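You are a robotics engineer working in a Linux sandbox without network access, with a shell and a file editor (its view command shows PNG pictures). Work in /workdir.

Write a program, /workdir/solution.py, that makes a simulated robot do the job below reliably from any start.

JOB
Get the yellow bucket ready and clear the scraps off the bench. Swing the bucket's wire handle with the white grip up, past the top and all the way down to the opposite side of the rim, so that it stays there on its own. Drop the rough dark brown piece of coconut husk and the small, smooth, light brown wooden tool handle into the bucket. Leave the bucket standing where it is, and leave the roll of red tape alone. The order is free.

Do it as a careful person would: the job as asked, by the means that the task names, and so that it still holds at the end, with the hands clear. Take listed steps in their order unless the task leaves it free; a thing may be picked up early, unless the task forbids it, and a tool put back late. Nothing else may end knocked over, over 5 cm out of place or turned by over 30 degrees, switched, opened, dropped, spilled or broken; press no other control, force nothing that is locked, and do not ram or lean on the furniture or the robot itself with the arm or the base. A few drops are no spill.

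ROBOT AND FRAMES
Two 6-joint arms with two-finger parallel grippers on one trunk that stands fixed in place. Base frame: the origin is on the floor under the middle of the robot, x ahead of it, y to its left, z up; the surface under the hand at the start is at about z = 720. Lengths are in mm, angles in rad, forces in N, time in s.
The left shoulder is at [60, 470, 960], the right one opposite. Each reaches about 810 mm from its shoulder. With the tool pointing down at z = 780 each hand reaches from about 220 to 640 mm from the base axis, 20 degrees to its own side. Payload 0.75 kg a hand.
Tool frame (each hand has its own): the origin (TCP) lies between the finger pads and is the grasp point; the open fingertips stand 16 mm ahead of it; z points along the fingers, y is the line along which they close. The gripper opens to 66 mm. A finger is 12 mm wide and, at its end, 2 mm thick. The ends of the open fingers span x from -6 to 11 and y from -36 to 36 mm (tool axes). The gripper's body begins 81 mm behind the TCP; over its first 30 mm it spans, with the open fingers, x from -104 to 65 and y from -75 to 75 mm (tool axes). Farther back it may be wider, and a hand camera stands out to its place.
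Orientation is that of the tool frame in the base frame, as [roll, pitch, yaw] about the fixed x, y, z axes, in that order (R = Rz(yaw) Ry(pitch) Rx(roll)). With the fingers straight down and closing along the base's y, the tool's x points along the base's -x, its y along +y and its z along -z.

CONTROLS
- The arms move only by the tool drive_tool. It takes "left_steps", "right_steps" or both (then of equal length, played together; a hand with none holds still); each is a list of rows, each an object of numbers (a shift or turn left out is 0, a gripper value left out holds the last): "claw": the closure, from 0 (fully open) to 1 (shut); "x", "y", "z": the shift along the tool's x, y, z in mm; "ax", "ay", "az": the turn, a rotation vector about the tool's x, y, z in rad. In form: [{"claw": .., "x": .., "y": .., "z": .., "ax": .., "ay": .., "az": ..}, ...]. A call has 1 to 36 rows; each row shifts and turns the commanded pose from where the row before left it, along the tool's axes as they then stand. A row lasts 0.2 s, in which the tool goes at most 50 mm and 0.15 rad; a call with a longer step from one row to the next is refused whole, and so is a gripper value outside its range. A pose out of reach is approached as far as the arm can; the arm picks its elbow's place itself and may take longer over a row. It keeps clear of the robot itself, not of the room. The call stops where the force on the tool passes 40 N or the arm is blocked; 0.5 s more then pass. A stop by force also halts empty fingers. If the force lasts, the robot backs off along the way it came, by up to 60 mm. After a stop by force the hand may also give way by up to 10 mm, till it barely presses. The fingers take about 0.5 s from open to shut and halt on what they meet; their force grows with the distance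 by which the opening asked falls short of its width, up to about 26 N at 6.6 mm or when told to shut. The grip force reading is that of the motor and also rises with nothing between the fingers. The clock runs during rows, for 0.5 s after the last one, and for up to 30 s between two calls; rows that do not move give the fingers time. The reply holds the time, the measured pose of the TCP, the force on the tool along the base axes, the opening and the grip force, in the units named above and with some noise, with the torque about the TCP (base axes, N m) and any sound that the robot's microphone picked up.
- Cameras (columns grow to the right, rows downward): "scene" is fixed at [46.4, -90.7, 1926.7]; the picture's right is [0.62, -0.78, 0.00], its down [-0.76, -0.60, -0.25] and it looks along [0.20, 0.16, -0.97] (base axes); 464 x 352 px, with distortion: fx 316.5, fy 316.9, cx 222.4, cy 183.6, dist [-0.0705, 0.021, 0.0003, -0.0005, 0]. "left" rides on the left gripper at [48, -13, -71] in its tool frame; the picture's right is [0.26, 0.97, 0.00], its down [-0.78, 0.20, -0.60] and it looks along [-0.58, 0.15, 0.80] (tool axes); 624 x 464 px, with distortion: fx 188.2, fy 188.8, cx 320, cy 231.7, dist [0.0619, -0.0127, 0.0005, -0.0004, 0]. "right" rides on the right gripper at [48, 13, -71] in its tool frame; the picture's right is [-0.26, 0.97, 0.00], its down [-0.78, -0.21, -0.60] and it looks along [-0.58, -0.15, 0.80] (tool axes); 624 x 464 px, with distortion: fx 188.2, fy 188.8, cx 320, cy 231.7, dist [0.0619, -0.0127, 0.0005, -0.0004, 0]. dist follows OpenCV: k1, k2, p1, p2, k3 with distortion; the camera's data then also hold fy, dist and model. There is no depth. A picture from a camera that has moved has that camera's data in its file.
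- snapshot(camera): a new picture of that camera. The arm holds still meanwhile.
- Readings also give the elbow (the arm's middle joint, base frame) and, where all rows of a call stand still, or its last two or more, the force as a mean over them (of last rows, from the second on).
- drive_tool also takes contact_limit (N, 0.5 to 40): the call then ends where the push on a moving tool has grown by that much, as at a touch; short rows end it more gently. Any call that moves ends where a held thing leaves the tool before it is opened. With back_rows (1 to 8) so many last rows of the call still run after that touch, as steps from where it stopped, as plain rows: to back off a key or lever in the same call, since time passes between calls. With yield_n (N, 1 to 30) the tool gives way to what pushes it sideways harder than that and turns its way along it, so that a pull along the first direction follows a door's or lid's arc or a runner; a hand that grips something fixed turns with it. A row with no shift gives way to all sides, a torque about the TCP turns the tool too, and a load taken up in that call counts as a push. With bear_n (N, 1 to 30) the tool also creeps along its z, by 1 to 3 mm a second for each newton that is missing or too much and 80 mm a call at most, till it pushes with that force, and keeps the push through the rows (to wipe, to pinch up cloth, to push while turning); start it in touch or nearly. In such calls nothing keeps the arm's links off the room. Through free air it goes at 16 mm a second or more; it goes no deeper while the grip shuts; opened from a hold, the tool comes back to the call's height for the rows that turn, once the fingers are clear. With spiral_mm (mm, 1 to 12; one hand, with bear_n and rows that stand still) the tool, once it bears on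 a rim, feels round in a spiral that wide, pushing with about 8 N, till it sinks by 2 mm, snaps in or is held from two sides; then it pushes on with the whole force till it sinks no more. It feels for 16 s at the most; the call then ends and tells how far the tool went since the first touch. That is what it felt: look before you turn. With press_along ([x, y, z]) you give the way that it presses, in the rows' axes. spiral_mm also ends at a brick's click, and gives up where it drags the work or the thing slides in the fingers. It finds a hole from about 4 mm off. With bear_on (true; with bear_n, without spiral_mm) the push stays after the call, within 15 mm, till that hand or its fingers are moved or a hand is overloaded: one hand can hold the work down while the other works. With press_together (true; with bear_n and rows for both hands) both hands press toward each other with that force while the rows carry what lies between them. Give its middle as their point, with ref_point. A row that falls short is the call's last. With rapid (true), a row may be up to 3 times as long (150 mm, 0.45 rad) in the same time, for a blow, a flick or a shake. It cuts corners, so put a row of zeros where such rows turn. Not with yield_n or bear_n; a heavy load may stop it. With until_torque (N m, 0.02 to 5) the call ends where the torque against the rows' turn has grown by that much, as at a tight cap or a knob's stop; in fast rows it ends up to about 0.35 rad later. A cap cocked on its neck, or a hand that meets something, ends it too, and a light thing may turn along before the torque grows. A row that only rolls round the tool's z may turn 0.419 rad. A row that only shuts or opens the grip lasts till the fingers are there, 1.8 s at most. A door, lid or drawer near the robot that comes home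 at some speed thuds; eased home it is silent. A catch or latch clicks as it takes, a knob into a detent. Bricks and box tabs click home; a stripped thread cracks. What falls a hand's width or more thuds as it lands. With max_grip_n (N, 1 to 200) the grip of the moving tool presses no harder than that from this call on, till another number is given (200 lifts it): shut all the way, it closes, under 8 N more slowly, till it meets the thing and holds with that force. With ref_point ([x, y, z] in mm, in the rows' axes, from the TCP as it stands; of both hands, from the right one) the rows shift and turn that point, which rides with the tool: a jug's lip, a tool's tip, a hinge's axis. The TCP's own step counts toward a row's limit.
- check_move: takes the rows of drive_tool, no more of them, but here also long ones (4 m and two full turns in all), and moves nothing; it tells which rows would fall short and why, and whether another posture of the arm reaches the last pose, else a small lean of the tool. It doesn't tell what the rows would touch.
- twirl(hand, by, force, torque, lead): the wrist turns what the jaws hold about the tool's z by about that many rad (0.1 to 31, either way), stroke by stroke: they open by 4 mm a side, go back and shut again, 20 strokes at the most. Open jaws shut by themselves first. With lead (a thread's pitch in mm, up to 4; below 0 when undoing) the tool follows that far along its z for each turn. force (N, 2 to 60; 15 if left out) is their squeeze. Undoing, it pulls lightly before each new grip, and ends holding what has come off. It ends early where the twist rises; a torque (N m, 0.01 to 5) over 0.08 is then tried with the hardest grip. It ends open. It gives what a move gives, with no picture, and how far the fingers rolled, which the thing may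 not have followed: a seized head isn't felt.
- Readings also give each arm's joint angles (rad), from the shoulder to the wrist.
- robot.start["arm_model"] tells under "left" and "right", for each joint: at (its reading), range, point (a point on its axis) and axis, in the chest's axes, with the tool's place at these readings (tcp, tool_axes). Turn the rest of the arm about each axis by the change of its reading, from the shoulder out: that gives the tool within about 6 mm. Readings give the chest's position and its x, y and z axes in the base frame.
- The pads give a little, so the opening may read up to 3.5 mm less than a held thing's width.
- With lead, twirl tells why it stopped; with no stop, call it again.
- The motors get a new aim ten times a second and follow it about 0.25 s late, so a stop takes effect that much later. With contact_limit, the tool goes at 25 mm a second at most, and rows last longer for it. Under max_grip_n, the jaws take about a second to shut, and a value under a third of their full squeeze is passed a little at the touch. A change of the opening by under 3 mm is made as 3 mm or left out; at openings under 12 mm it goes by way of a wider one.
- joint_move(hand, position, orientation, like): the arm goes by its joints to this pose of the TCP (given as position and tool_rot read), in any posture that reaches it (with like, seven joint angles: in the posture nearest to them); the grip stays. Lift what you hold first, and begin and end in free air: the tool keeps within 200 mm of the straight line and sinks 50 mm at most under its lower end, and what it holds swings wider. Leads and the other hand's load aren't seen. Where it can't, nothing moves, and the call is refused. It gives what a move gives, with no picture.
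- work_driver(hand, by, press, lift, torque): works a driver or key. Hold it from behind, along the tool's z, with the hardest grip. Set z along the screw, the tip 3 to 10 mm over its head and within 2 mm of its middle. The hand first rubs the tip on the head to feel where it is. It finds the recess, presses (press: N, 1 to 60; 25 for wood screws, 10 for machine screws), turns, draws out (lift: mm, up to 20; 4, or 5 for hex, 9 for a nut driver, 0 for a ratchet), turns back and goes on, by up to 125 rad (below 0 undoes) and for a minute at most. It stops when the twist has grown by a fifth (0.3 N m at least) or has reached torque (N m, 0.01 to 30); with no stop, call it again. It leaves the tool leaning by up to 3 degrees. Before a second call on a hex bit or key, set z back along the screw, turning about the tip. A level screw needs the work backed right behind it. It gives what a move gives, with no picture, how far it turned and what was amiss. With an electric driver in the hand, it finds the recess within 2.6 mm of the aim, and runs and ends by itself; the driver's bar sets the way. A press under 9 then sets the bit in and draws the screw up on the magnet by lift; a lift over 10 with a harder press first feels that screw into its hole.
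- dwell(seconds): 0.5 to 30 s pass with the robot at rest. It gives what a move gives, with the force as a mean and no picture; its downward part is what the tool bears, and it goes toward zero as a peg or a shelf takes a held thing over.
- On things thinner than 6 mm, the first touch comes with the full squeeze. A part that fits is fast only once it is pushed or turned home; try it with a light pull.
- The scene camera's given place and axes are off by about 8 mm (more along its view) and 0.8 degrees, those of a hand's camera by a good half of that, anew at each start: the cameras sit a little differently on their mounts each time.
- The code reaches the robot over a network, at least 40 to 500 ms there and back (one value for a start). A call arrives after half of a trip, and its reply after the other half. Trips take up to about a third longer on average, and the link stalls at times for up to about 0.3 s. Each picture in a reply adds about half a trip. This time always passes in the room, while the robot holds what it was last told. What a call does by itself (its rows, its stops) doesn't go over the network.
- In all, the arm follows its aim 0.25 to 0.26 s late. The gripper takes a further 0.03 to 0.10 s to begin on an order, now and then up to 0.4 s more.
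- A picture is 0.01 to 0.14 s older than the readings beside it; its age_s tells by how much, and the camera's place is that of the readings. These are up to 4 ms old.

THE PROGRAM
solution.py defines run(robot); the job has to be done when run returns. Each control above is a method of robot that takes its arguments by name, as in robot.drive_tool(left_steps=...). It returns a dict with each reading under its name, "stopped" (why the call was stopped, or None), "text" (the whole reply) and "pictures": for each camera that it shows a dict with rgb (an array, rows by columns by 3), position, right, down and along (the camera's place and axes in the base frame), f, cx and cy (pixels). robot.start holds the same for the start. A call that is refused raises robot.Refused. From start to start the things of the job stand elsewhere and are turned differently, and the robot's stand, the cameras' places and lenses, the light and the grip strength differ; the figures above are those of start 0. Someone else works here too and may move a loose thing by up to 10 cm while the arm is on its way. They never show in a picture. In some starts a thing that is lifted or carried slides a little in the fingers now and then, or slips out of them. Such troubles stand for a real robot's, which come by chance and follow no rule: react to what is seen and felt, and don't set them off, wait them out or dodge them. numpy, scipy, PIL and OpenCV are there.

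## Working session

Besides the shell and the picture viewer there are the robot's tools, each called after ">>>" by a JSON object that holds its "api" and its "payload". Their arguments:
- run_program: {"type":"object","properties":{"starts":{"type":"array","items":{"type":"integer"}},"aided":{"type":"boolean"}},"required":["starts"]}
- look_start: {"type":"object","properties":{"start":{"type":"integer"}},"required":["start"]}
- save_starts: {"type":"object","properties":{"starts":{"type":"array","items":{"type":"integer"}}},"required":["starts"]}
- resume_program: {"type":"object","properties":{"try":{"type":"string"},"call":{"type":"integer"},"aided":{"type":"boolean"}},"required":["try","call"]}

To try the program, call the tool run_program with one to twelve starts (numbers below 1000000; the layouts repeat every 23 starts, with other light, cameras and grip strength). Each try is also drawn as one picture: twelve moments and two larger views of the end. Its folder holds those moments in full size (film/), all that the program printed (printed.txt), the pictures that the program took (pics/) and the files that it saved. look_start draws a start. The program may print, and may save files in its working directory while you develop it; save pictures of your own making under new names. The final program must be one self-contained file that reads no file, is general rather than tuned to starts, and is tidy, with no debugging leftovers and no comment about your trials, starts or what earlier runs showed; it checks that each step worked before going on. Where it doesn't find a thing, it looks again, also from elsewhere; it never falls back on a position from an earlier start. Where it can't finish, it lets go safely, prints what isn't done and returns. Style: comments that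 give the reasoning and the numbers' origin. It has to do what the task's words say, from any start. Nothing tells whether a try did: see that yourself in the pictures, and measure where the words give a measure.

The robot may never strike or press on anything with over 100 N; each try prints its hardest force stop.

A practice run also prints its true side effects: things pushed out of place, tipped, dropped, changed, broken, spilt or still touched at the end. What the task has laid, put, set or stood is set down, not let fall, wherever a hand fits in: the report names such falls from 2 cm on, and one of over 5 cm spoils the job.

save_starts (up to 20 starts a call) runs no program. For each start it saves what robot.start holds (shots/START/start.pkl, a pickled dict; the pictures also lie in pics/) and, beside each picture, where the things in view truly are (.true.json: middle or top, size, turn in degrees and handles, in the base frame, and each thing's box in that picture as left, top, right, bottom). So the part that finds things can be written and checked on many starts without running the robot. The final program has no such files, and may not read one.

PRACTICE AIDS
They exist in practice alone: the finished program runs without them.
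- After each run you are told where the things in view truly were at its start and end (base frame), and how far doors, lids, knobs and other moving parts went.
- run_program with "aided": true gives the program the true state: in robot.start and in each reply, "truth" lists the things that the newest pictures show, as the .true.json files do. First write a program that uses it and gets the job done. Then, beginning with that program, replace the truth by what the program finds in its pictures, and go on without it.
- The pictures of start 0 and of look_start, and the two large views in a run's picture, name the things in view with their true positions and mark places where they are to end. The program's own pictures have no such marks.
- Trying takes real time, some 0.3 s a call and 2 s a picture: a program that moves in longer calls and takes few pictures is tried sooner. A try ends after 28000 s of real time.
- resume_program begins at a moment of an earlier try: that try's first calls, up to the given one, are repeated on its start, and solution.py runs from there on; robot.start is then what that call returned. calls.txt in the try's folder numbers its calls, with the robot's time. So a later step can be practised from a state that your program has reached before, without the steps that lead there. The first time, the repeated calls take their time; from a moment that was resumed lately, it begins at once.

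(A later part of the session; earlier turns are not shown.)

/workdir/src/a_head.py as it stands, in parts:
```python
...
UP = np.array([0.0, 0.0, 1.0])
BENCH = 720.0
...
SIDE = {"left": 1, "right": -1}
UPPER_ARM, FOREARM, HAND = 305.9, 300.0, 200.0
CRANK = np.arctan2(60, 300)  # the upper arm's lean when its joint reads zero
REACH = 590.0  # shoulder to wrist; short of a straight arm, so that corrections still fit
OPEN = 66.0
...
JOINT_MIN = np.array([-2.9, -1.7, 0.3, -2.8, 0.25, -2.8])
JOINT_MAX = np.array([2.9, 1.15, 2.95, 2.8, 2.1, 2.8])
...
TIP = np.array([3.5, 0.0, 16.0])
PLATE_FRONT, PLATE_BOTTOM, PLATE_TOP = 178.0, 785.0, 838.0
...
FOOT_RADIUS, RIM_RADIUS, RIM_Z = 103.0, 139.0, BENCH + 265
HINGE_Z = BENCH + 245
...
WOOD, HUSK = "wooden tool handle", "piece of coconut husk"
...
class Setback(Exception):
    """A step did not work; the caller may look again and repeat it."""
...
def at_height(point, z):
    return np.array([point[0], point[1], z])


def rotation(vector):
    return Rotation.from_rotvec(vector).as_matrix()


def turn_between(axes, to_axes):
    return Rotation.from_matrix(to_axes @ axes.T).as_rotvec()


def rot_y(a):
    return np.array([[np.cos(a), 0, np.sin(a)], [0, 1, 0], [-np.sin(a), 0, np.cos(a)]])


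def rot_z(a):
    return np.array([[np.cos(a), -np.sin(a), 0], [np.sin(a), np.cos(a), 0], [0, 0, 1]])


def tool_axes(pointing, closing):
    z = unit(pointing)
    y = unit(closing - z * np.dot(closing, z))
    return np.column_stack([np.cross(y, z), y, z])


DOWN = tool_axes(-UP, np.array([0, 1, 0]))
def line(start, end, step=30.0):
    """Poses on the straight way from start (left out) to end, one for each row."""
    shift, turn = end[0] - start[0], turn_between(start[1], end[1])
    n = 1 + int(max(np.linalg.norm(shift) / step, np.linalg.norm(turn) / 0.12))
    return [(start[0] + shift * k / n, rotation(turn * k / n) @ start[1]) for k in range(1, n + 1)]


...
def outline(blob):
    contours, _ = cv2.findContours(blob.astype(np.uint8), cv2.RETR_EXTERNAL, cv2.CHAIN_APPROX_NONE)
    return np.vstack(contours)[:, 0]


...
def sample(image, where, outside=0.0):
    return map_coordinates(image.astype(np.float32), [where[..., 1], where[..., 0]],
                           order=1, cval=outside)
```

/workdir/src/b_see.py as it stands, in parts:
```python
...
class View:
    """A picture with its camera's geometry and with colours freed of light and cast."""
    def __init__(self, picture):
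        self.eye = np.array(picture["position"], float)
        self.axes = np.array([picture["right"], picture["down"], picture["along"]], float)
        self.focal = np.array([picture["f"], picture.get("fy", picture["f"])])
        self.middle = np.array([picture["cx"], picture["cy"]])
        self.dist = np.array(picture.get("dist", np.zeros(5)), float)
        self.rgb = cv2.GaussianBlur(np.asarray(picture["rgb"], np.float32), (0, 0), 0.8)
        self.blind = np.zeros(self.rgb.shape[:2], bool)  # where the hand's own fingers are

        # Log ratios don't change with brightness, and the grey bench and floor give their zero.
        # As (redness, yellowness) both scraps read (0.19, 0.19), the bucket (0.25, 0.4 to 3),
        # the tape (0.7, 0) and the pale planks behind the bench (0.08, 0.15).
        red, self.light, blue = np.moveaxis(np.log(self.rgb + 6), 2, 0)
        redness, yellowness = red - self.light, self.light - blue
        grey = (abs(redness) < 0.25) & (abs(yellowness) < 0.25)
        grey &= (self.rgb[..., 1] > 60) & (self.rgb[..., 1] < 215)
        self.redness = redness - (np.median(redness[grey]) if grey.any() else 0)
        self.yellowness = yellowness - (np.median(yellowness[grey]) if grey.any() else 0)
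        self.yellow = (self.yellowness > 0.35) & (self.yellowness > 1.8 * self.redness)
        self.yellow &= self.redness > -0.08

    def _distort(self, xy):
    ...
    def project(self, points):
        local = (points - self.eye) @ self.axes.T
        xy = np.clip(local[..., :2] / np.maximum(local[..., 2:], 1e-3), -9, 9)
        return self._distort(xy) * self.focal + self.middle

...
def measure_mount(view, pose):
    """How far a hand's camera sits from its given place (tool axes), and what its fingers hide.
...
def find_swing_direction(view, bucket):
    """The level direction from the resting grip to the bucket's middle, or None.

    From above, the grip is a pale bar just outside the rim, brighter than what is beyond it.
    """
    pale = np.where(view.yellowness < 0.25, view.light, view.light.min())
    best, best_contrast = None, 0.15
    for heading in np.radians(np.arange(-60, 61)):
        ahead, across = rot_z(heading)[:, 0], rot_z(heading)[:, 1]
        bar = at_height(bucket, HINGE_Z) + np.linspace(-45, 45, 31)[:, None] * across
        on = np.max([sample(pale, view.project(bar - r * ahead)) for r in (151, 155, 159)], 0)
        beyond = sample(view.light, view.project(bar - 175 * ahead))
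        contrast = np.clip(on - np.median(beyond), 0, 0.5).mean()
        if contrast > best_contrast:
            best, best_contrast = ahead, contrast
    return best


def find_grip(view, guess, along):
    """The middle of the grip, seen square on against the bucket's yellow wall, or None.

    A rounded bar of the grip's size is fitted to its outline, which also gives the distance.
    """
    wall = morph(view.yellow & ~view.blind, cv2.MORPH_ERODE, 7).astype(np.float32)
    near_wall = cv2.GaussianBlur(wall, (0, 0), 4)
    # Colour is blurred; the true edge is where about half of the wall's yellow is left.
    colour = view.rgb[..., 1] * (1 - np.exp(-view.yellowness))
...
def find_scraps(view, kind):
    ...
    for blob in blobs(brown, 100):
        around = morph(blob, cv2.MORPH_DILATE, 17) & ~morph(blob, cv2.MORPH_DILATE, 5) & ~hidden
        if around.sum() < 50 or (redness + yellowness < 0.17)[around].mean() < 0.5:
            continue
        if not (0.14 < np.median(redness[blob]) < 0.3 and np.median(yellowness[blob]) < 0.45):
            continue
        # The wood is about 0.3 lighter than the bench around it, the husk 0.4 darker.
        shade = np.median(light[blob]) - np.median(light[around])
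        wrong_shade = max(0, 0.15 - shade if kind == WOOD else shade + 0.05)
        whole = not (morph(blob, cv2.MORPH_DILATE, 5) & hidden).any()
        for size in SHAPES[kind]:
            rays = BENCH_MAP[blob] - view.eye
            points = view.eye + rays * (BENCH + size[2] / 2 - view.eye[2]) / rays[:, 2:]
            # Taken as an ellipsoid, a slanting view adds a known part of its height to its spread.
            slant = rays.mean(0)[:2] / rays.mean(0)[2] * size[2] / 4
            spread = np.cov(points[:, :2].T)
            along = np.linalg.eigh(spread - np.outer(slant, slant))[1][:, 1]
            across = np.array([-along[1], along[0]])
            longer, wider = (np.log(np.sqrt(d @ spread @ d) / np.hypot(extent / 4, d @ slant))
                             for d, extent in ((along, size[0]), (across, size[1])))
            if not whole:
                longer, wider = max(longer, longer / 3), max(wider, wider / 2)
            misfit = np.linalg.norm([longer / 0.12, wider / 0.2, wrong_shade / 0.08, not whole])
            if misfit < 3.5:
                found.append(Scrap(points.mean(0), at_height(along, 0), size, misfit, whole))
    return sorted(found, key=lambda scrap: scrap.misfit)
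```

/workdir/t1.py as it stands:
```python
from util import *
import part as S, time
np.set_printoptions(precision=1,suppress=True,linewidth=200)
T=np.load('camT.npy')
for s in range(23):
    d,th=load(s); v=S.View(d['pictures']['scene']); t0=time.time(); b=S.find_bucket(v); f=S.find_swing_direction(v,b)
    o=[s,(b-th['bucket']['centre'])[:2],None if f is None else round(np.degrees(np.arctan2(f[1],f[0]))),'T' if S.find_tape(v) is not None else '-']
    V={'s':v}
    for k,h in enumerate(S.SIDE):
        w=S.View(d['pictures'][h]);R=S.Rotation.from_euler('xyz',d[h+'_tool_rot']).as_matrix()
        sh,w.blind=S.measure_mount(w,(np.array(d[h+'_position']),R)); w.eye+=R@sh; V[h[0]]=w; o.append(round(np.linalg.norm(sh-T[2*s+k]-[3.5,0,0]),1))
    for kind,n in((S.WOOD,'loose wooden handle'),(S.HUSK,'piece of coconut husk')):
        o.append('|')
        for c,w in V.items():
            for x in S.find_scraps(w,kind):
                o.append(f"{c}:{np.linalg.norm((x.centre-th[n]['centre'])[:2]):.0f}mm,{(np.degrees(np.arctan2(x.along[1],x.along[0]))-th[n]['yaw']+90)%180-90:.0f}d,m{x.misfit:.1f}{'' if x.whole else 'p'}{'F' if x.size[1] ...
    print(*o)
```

View /workdir/pics/z.png

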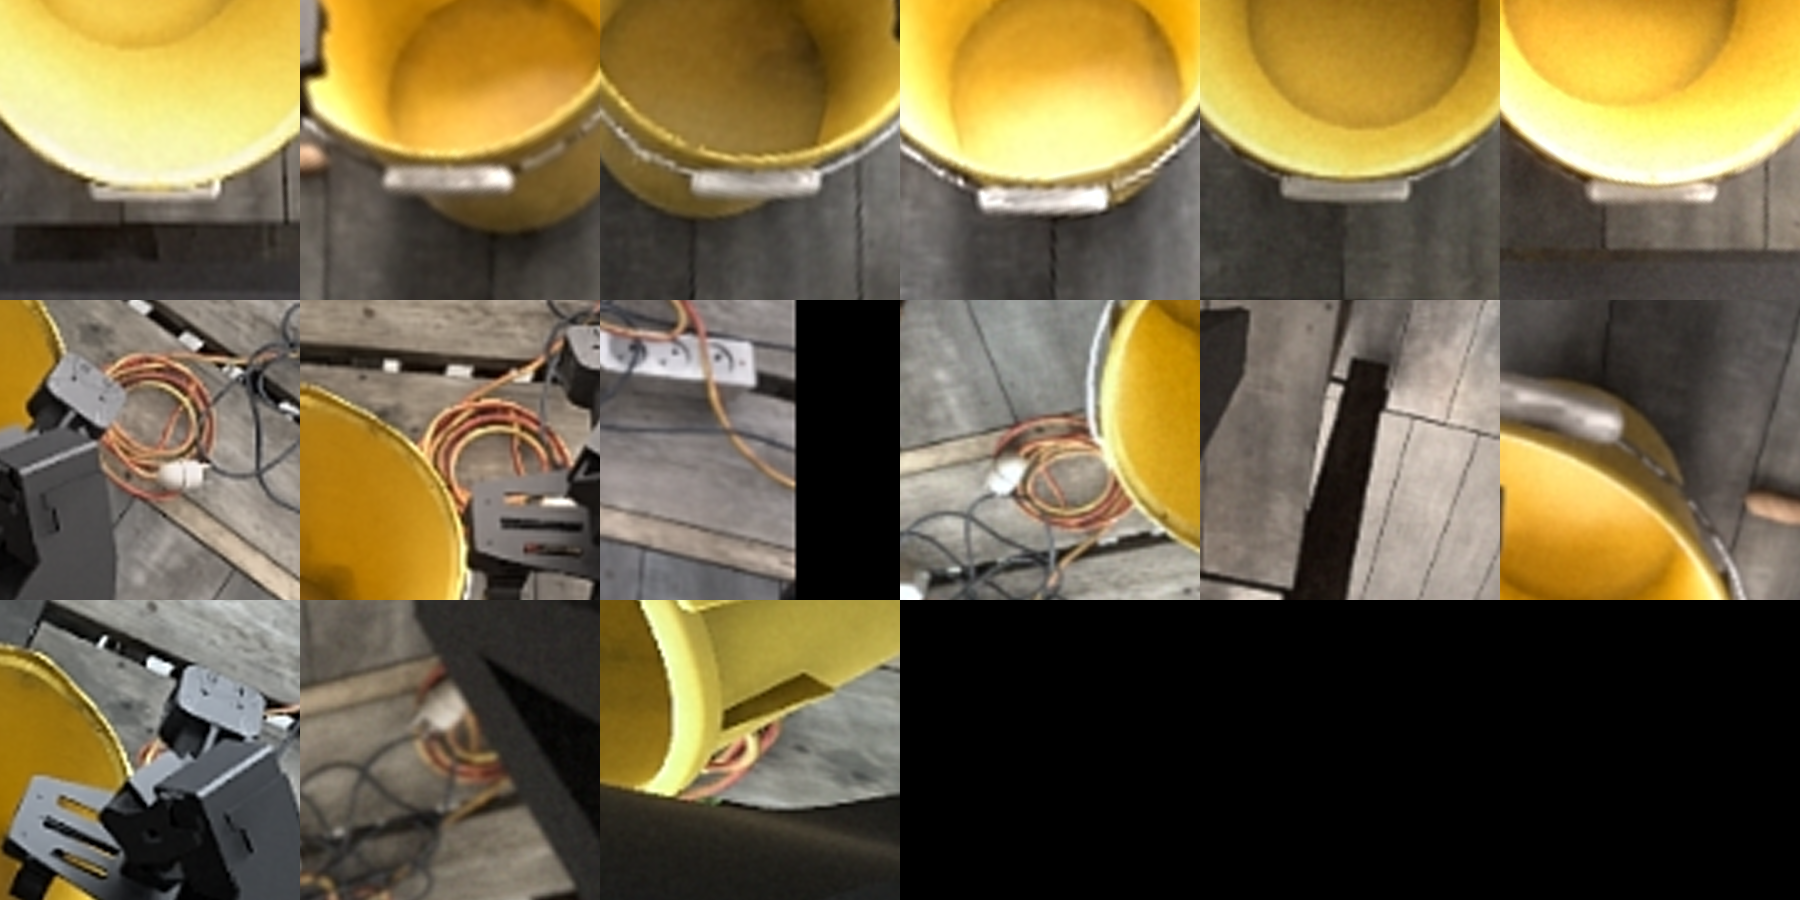

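```bash
cd /workdir; python3 - <<'E'
s=open('src/b_see.py').read()
a=s.index('    pale = np.where(');b=s.index('def find_grip')
s=s[:a]+'''    headings = np.radians(np.arange(-80, 81))
    ahead = np.c_[np.cos(headings), np.sin(headings), 0 * headings]
    ring = at_height(bucket, HINGE_Z) - np.arange(151, 168, 2)[:, None, None] * ahead
    pale = sample(view.rgb[..., 2], view.project(ring)).mean(0)  # yellow has next to no blue
    pale = np.clip(pale / (np.median(pale) + 1) - 1, 0, 0.6)
    score = np.convolve(pale, np.ones(33) / 33, "same")  # the grip spans 33 degrees of the rim
    return ahead[score.argmax()] if score.max() > 0.15 else None


'''+s[b:]
s=s.replace("From above, the grip is a pale bar just outside the rim, brighter than what is beyond it.","From above, the grip is the pale stretch on a ring just outside the rim.")
s=s.replace('''        self.yellow = (self.yellowness > 0.35) & (self.yellowness > 1.8 * self.redness)
        self.yellow &= self.redness > -0.08
''','''        least = np.where(self.rgb[..., 1] > 235, 0.12, 0.35)  # overexposed yellow is pale
        self.yellow = (self.yellowness > least) & (self.yellowness > 1.8 * self.redness)
        self.yellow &= self.redness > -0.15
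''')
s=s.replace('''        wrong_shade = max(0, 0.15 - shade if kind == WOOD else shade + 0.05)
''','''        darkest, lightest = (0.15, 0.8) if kind == WOOD else (-1.0, -0.05)
        wrong_shade = max(0, darkest - shade, shade - lightest)
        # A heap of red and yellow cable is brown only on average, and ragged in outline.
        mottle = np.subtract(*np.percentile((redness - yellowness)[blob], [75, 25]))
        ragged = max(0, 1 - blob.sum() / cv2.contourArea(cv2.convexHull(outline(blob))))
''')
s=s.replace('''np.linalg.norm([longer / 0.12, wider / 0.2, wrong_shade / 0.08, not whole])''','''np.linalg.norm([longer / 0.12, wider / 0.2, wrong_shade / 0.08,
                                     mottle / 0.04, ragged / 0.08, not whole])''')
open('src/b_see.py','w').write(s)
E
cat src/a_head.py src/b_see.py > part.py; sed -i "s/for x in S.find_scraps(w,kind):/for x in [x for i,x in enumerate(S.find_scraps(w,kind)) if i==0 or np.linalg.norm(x.centre-th[n]['centre'])>100]:/" t1.py; python3 t1.py
cat > src/c_arm.py <<'E'
# ---------------------------------------------------------------- arms and free space

def shoulder(hand):
    return np.array([60.0, 470.0 * SIDE[hand], 960.0])


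def rest_pose(hand):
    return np.array([300.0, 470.0 * SIDE[hand], 1140.0]), DOWN


def elbow_at(hand, joints):
    return shoulder(hand) + UPPER_ARM * (rot_z(joints[0]) @ rot_y(joints[1] + CRANK))[:, 2]


def pose_at(hand, joints):
    forearm = rot_z(joints[0]) @ rot_y(joints[1] + joints[2])
    axes = forearm @ rot_z(joints[3]) @ rot_y(joints[4]) @ rot_z(joints[5])
    return elbow_at(hand, joints) + FOREARM * forearm[:, 2] + HAND * axes[:, 2], axes


def joints_for(hand, pose):
    """The six joint angles for a pose, elbow up; a pose out of reach gives a straight arm."""
    wrist = pose[0] - HAND * pose[1][:, 2] - shoulder(hand)
    far = np.clip(np.linalg.norm(wrist), 50, UPPER_ARM + FOREARM - 0.01)
    heading, slope = np.arctan2(wrist[1], wrist[0]), np.arctan2(np.hypot(*wrist[:2]), wrist[2])
    upper = slope - np.arccos((UPPER_ARM**2 + far**2 - FOREARM**2) / (2 * UPPER_ARM * far)) - CRANK
    fore = slope + np.arccos((FOREARM**2 + far**2 - UPPER_ARM**2) / (2 * FOREARM * far))
    m = (rot_z(heading) @ rot_y(fore)).T @ pose[1]
    return np.array([heading, upper, fore - upper, np.arctan2(m[1, 2], m[0, 2]),
                     np.arccos(np.clip(m[2, 2], -1, 1)), np.arctan2(m[2, 1], -m[2, 0])])


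def reachable(hand, pose):
    if np.linalg.norm(pose[0] - HAND * pose[1][:, 2] - shoulder(hand)) > REACH:
        return False
    joints = joints_for(hand, pose)
    return bool((joints > JOINT_MIN).all() and (joints < JOINT_MAX).all())


def hand_balls(hand, opening=OPEN, load=()):
    """Balls (x, y, z, radius in tool axes) that cover a hand; the first six are its fingers."""
    finger = [(3.5, 2, 11, 5), (2, 7, -4, 11), (0, 16, -29, 18), (0, 20, -54, 24), (0, 18, -85, 26)]
    balls = [(x, s * (opening / 2 + y), z, r) for x, y, z, r in finger for s in (1, -1)]
    balls += [(0, 40, -100, 32), (0, -40, -100, 32),  # the fingers' rail
              (48, -13 * SIDE[hand], -75, 20),  # the camera
              (-45, 0, -118, 28), (-82, 0, -112, 36),  # the bracket opposite to it
              (0, 0, -140, 45), (0, 0, -HAND, 45)]  # the motor and the wrist
    return np.array([*balls, *load], float)


class Room:
    """What the arms have to keep clear of."""

    def __init__(self):
        self.bucket = None
        self.tape = None

    def gaps(self, centres, radii):
        """Each ball's distance from the robot's plate, the bucket and the tape."""
        x, z = centres[:, 0], centres[:, 2]
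        gaps = [np.hypot(np.maximum(x - PLATE_FRONT, 0), z - np.clip(z, PLATE_BOTTOM, PLATE_TOP))]
        if self.bucket is not None:
            r = np.linalg.norm((centres - self.bucket)[:, :2], axis=1)
            wall = np.interp(z, [BENCH, RIM_Z], [FOOT_RADIUS, RIM_RADIUS - 6])
            gaps.append(np.hypot(r - wall, np.maximum(z - RIM_Z, 0)) - 2)
            gaps.append(np.hypot(r - RIM_RADIUS - 3, z - HINGE_Z - 5) - 14)  # lip and handle
        if self.tape is not None:
            r = np.linalg.norm((centres - self.tape)[:, :2], axis=1)
            gaps.append(np.hypot(np.maximum(r - 31, 0), np.maximum(z - BENCH - 19, 0)))
        return np.min(gaps, 0) - radii

    def clearance(self, hand, pose, balls, bench=True):
        """The least distance of a hand and its forearm from anything, with or without the bench."""
        centres, radii = pose[0] + balls[:, :3] @ pose[1].T, balls[:, 3]
        # The arm's own base is a post about 150 mm wide up to just over the shoulder.
        post = centres - shoulder(hand)
        own = np.hypot(np.hypot(post[:, 0], post[:, 1]), np.maximum(post[:, 2], 0)) - 75 - radii
        forearm = np.linspace(pose[0] - HAND * pose[1][:, 2],
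                              elbow_at(hand, joints_for(hand, pose)), 7)
        centres, radii = np.vstack([centres, forearm]), np.r_[radii, [38.0] * 7]
        least = min(self.gaps(centres, radii).min(), own.min())
        return min(least, (centres[:, 2] - radii).min() - BENCH) if bench else least


class Arm:
    """One arm with its hand and camera.

    The joints are soft, so the hand rests up to 2 cm off its command. Every move is therefore
    reckoned from the measured pose: an offset that stays the same then drops out.
    """

    def __init__(self, robot, hand, room):
        self.robot, self.hand, self.room = robot, hand, room
        self.mount = None
        self.load = ()  # balls around what the hand holds
        self._read(robot.start)
        self.row_axes = self.pose[1]  # rows are given in the axes of the commanded pose

    def _read(self, reply):
        axes = Rotation.from_euler("xyz", reply[f"{self.hand}_tool_rot"]).as_matrix()
        self.pose = np.array(reply[f"{self.hand}_position"], float), axes
        self.gap = reply[f"{self.hand}_finger_gap"]

    def follow(self, poses, opening=None, **options):
        """Pass through the poses; returns why the robot stopped early, or None."""
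        last = self.pose
        for first in range(0, len(poses), 36):
            rows = []
            for pose in poses[first:first + 36]:
                turn = turn_between(last[1], pose[1])
                values = [*((pose[0] - last[0]) @ self.row_axes), *(turn @ self.row_axes)]
                rows.append(dict(zip(("x", "y", "z", "ax", "ay", "az"), map(float, values))))
                self.row_axes, last = rotation(turn) @ self.row_axes, pose
            if opening is not None:
                rows[0]["claw"] = float(np.clip(1 - opening / OPEN, 0, 1))
            try:
                reply = self.robot.drive_tool(**{f"{self.hand}_steps": rows}, **options)
            except self.robot.Refused as refusal:
                self.row_axes = self.pose[1]
                raise Setback(f"a move was refused: {refusal}") from refusal
            self._read(reply)
            if reply["stopped"] or np.linalg.norm(turn_between(self.row_axes, self.pose[1])) > 0.1:
                self.row_axes = self.pose[1]
                return reply["stopped"] or "the arm fell short"
        return None

    def move(self, poses, opening=None, **options):
        stopped = self.follow(poses, opening, **options)
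        if stopped:
            raise Setback(f"the {self.hand} arm stopped: {stopped}")

    def straight(self, pose, step=30.0, opening=None):
        self.move(line(self.pose, pose, step), opening)

    def settle(self, pose, within=2.5, step=15.0):
        """Go straight to a pose, then work off what the joints' friction has left over."""
        for _ in range(5):
            self.straight(pose, step)
            if np.linalg.norm(self.pose[0] - pose[0]) < within:
                return
        if np.linalg.norm(self.pose[0] - pose[0]) > within + 6:
            raise Setback(f"the {self.hand} hand doesn't get to its place")

    def fingers(self, opening, force=200):
        self.move([self.pose], opening, max_grip_n=force)

    def travel(self, goal, margin=45.0):
        """Go to a distant pose by turning the joints evenly, over a detour if there is no room."""
        balls = hand_balls(self.hand, self.gap, self.load)

        def clearance(pose):
            return self.room.clearance(self.hand, pose, balls)

        def way_through(stops):
            poses = []
            for start, end in zip(stops, stops[1:]):
                a, b = joints_for(self.hand, start), joints_for(self.hand, end)
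                fine = [pose_at(self.hand, q) for q in np.linspace(a, b, 9)]
                rows = 8 * max(max(np.linalg.norm(q[0] - p[0]) / 32,
                                   np.linalg.norm(turn_between(p[1], q[1])) / 0.125)
                               for p, q in zip(fine, fine[1:]))
                poses += [pose_at(self.hand, q) for q in np.linspace(a, b, int(rows) + 2)[1:]]
            return poses

        def ways_out(pose):
            back = -pose[1][:, 2]
            shifts = (90 * back, 120 * UP, 60 * back + 160 * UP, 280 * UP, 120 * back + 240 * UP)
            outs = [(pose[0] + shift, pose[1]) for shift in shifts]
            return [[]] + [[out] for out in outs if reachable(self.hand, out)]

        enough = min(margin, clearance(self.pose) - 2, clearance(goal) - 2)
        routes = product(ways_out(self.pose), ([], [rest_pose(self.hand)]), ways_out(goal))
        ways = sorted((way_through([self.pose, *a, *b, *c, goal]) for a, b, c in routes), key=len)
        best, best_room = None, min(10.0, enough - 3)
        for way in ways:
            room = min(map(clearance, way))
            if room > best_room:
                best, best_room = way, room
            if room >= enough:
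                break
        if best is None:
            raise Setback(f"no free way for the {self.hand} arm")
        self.move(best)

    def park(self):
        goal = rest_pose(self.hand)
        if (np.linalg.norm(self.pose[0] - goal[0]) > 70
                or np.linalg.norm(turn_between(self.pose[1], goal[1])) > 0.2):
            self.travel(goal)

    def look(self):
        """A view from the open hand. The first one, taken over the bench, measures the mount."""
        self.move([self.pose])  # a row at rest, so that the picture is as new as the readings
        view = View(self.robot.snapshot(camera=self.hand)["pictures"][self.hand])
        if self.mount is None:
            self.mount = measure_mount(view, self.pose)
        view.eye += self.pose[1] @ self.mount[0]
        view.blind = self.mount[1]
        return view


E
cat src/a_head.py src/b_see.py src/c_arm.py > part.py; python3 - <<'E'
from part import *
np.set_printoptions(precision=2,suppress=True,linewidth=200)
def jaw(hand,hinge,al,t,ps,depth,cross=-18):
    f=np.array([1.,0,0]);a=np.array([0,-SIDE[hand],0.]);al,t,ps=np.radians([al,t,ps])
    inward=np.cos(t)*f-np.sin(t)*UP; n=np.sin(t)*f+np.cos(t)*UP
    A=tool_axes(np.cos(ps)*inward+np.sin(ps)*a,n*SIDE[hand])
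    g=hinge+149*(-np.cos(al)*f+np.sin(al)*UP)+cross*a
    return g+A[:,2]*depth/np.cos(ps)-A@TIP,A
for hand,b in(('right',(392,-38)),('left',(392,13)),('right',(442,-37))):
    print(hand,b)
    for al,t,ps,d in((-3,10,10,5),(22,15,15,5),(45,35,25,18),(70,65,35,18),(90,85,42,18),(110,90,48,18),(135,90,55,18),(160,90,55,15),(160,80,55,15),(160,75,50,15)):
        p=jaw(hand,np.array([*b,965.]),al,t,ps,d); print('  ',al,t,ps,joints_for(hand,p),round(np.linalg.norm(p[0]-200*p[1][:,2]-shoulder(hand))))
E
```

```text
0 [-4.4  4.1] -64 - 7.9 0.8 | s:7mm,-1d,m0.9 l:42mm,2d,m1.3 | s:10mm,-0d,m0.7 r:13mm,-1d,m1.3
1 [-13.9   3.7] 57 T 0.4 1.0 | s:14mm,-2d,m0.9 l:31mm,-1d,m1.2 | s:19mm,0d,m0.9 r:27mm,-3d,m1.7
2 [16.2  1.7] 64 - 0.4 0.9 | s:15mm,-3d,m0.7 l:28mm,2d,m0.7 | s:20mm,1d,m1.1 r:23mm,2d,m1.1
3 [0.1 8.1] 64 T 0.3 0.9 | s:14mm,-2d,m1.0 l:41mm,-0d,m1.3 | s:14mm,0d,m1.0 r:12mm,2d,m1.0
4 [0.4 0.4] 60 T 0.9 2.7 | s:8mm,-0d,m1.0 l:23mm,2d,m0.9 | s:6mm,-0d,m1.2 r:24mm,3d,m1.2p
5 [8.5 4.6] 3 T 2.4 0.9 | s:11mm,-0d,m2.1 l:58mm,0d,m1.6 | s:4mm,1d,m1.1 r:26mm,-3d,m2.6p
6 [1.2 1.7] 54 - 0.5 3.7 | s:1mm,2d,m1.6 l:5mm,0d,m0.9 | s:27mm,-9d,m1.9p r:8mm,-4d,m3.1
7 [14.2 10.1] 64 T 0.8 7.7 | s:15mm,-0d,m0.9 l:33mm,3d,m0.8 | s:15mm,1d,m1.2 r:25mm,-5d,m1.2
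8 [-3.4  1.8] 59 T 0.8 1.0 | s:4mm,-1d,m0.8 l:41mm,2d,m1.3 | s:3mm,-2d,m0.9 l:779mm,-8d,m3.3 r:35mm,-5d,m1.3p
9 [17.2 -0.8] 64 T 0.7 1.0 | s:20mm,4d,m1.6 l:34mm,1d,m0.7 | s:25mm,1d,m0.9 r:12mm,-3d,m0.9
10 [18.8 -8.4] 60 T 0.7 0.9 | s:24mm,-1d,m1.2 l:26mm,-0d,m0.6 | s:26mm,-0d,m1.0 r:22mm,-0d,m0.9
11 [18.9  0.4] 64 T 0.9 0.8 | s:17mm,-0d,m0.9 l:24mm,-2d,m0.6 | s:19mm,1d,m1.2 r:22mm,-1d,m0.8
12 [-10.5  -0.5] -64 T 0.7 0.6 | s:9mm,-2d,m0.6 s:442mm,65d,m3.1p l:14mm,2d,m0.6 | s:6mm,-0d,m1.0 r:5mm,-2d,m0.9
13 [-6.1 -1.7] 59 T 0.9 1.2 | s:3mm,-3d,m1.3 l:25mm,1d,m0.8 | s:7mm,-2d,m0.6 r:64mm,-2d,m1.9p
14 [  5.3 -19.2] 66 - 0.7 0.9 | s:23mm,-2d,m1.1 l:5mm,-0d,m0.8 | s:21mm,-0d,m0.4 r:24mm,4d,m1.5p
15 [-9.8 38.6] 49 T 0.5 0.7 | s:38mm,-0d,m1.2 l:40mm,-0d,m0.8 | s:38mm,2d,m1.0 r:35mm,-3d,m0.6
16 [-11.1  14.8] 59 T 0.5 1.3 | s:19mm,-2d,m1.0 l:12mm,0d,m0.8 | s:24mm,-1d,m1.4 r:15mm,-0d,m1.3p
17 [ 8.3 -2. ] 50 - 0.4 0.6 | s:10mm,-1d,m1.1 l:19mm,-2d,m1.1 | s:23mm,-3d,m3.0 r:16mm,-3d,m2.1
18 [ 3.1 -5.5] 45 T 0.7 8.3 | s:10mm,-1d,m1.1 l:10mm,1d,m0.9 | r:31mm,1d,m1.8
19 [8.2 5.3] 64 T 0.9 0.8 | s:10mm,-1d,m1.1 l:21mm,-2d,m0.8 | s:9mm,0d,m0.9 r:30mm,1d,m1.5
20 [-10.3 -13.5] -1 T 1.0 1.1 | s:7mm,-4d,m3.4 l:4mm,-3d,m1.0 | s:22mm,-2d,m0.8 r:80mm,1d,m1.6p
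21 [12.2 -2.2] 30 - 0.6 0.9 | s:12mm,-1d,m1.1 l:29mm,-4d,m0.9 |
22 [-3.2  9.5] 55 T 0.7 1.5 | s:14mm,-2d,m1.0 l:34mm,-1d,m1.2 | s:5mm,1d,m1.6 r:24mm,-1d,m1.3
right (392, -38)
   -3 10 10 [ 1.63  0.41  1.97 -1.54  1.36  0.83] 383
   22 15 15 [ 1.58  0.19  1.98 -1.5   1.22  0.62] 380
   45 35 25 [ 1.34 -0.01  1.88 -1.09  0.78  0.16] 404
   70 65 35 [ 0.96  0.04  1.55  0.06  0.82 -0.77] 473
   90 85 42 [ 0.73  0.25  1.25  0.53  1.11 -0.98] 524
   110 90 48 [ 0.62  0.4   1.1   0.71  1.18 -1.07] 546
   135 90 55 [ 0.54  0.56  1.01  0.89  1.13 -1.24] 556
   160 90 55 [ 0.5   0.7   0.94  0.92  1.12 -1.33] 565
   160 80 55 [ 0.52  0.63  1.08  0.93  0.97 -1.51] 548
   160 75 50 [ 0.55  0.59  1.1   0.8   0.91 -1.48] 545
left (392, 13)
   -3 10 10 [-1.62  0.47  1.86  1.53  1.36 -0.78] 408
   22 15 15 [-1.58  0.26  1.88  1.49  1.22 -0.59] 404
   45 35 25 [-1.35  0.07  1.78  1.07  0.8  -0.15] 425
   70 65 35 [-1.    0.11  1.46 -0.03  0.84  0.72] 489
   90 85 42 [-0.78  0.31  1.16 -0.5   1.12  0.92] 538
   110 90 48 [-0.67  0.47  0.99 -0.68  1.18  1.01] 559
   135 90 55 [-0.59  0.63  0.9  -0.86  1.13  1.17] 569
   160 90 55 [-0.54  0.77  0.82 -0.89  1.12  1.25] 577
   160 80 55 [-0.56  0.69  0.98 -0.89  0.96  1.44] 560
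   160 75 50 [-0.59  0.65  1.   -0.76  0.91  1.4 ] 558
right (442, -37)
   -3 10 10 [ 1.5   0.41  1.96 -1.63  1.27  0.83] 384
   22 15 15 [ 1.44  0.2   1.97 -1.57  1.1   0.61] 384
   45 35 25 [ 1.2   0.04  1.82 -1.05  0.67  0.05] 418
   70 65 35 [ 0.86  0.15  1.41  0.15  0.86 -0.9 ] 498
   90 85 42 [ 0.66  0.4   1.02  0.55  1.22 -1.  ] 556
   110 90 48 [ 0.57  0.61  0.76  0.7   1.31 -1.02] 582
   135 90 55 [ 0.5   0.83  0.54  0.84  1.3  -1.11] 597
   160 90 55 [ 0.46  1.09  0.21  0.84  1.37 -1.07] 607
   160 80 55 [ 0.48  0.86  0.65  0.86  1.12 -1.37] 590
   160 75 50 [ 0.5   0.81  0.71  0.74  1.07 -1.37] 586
```

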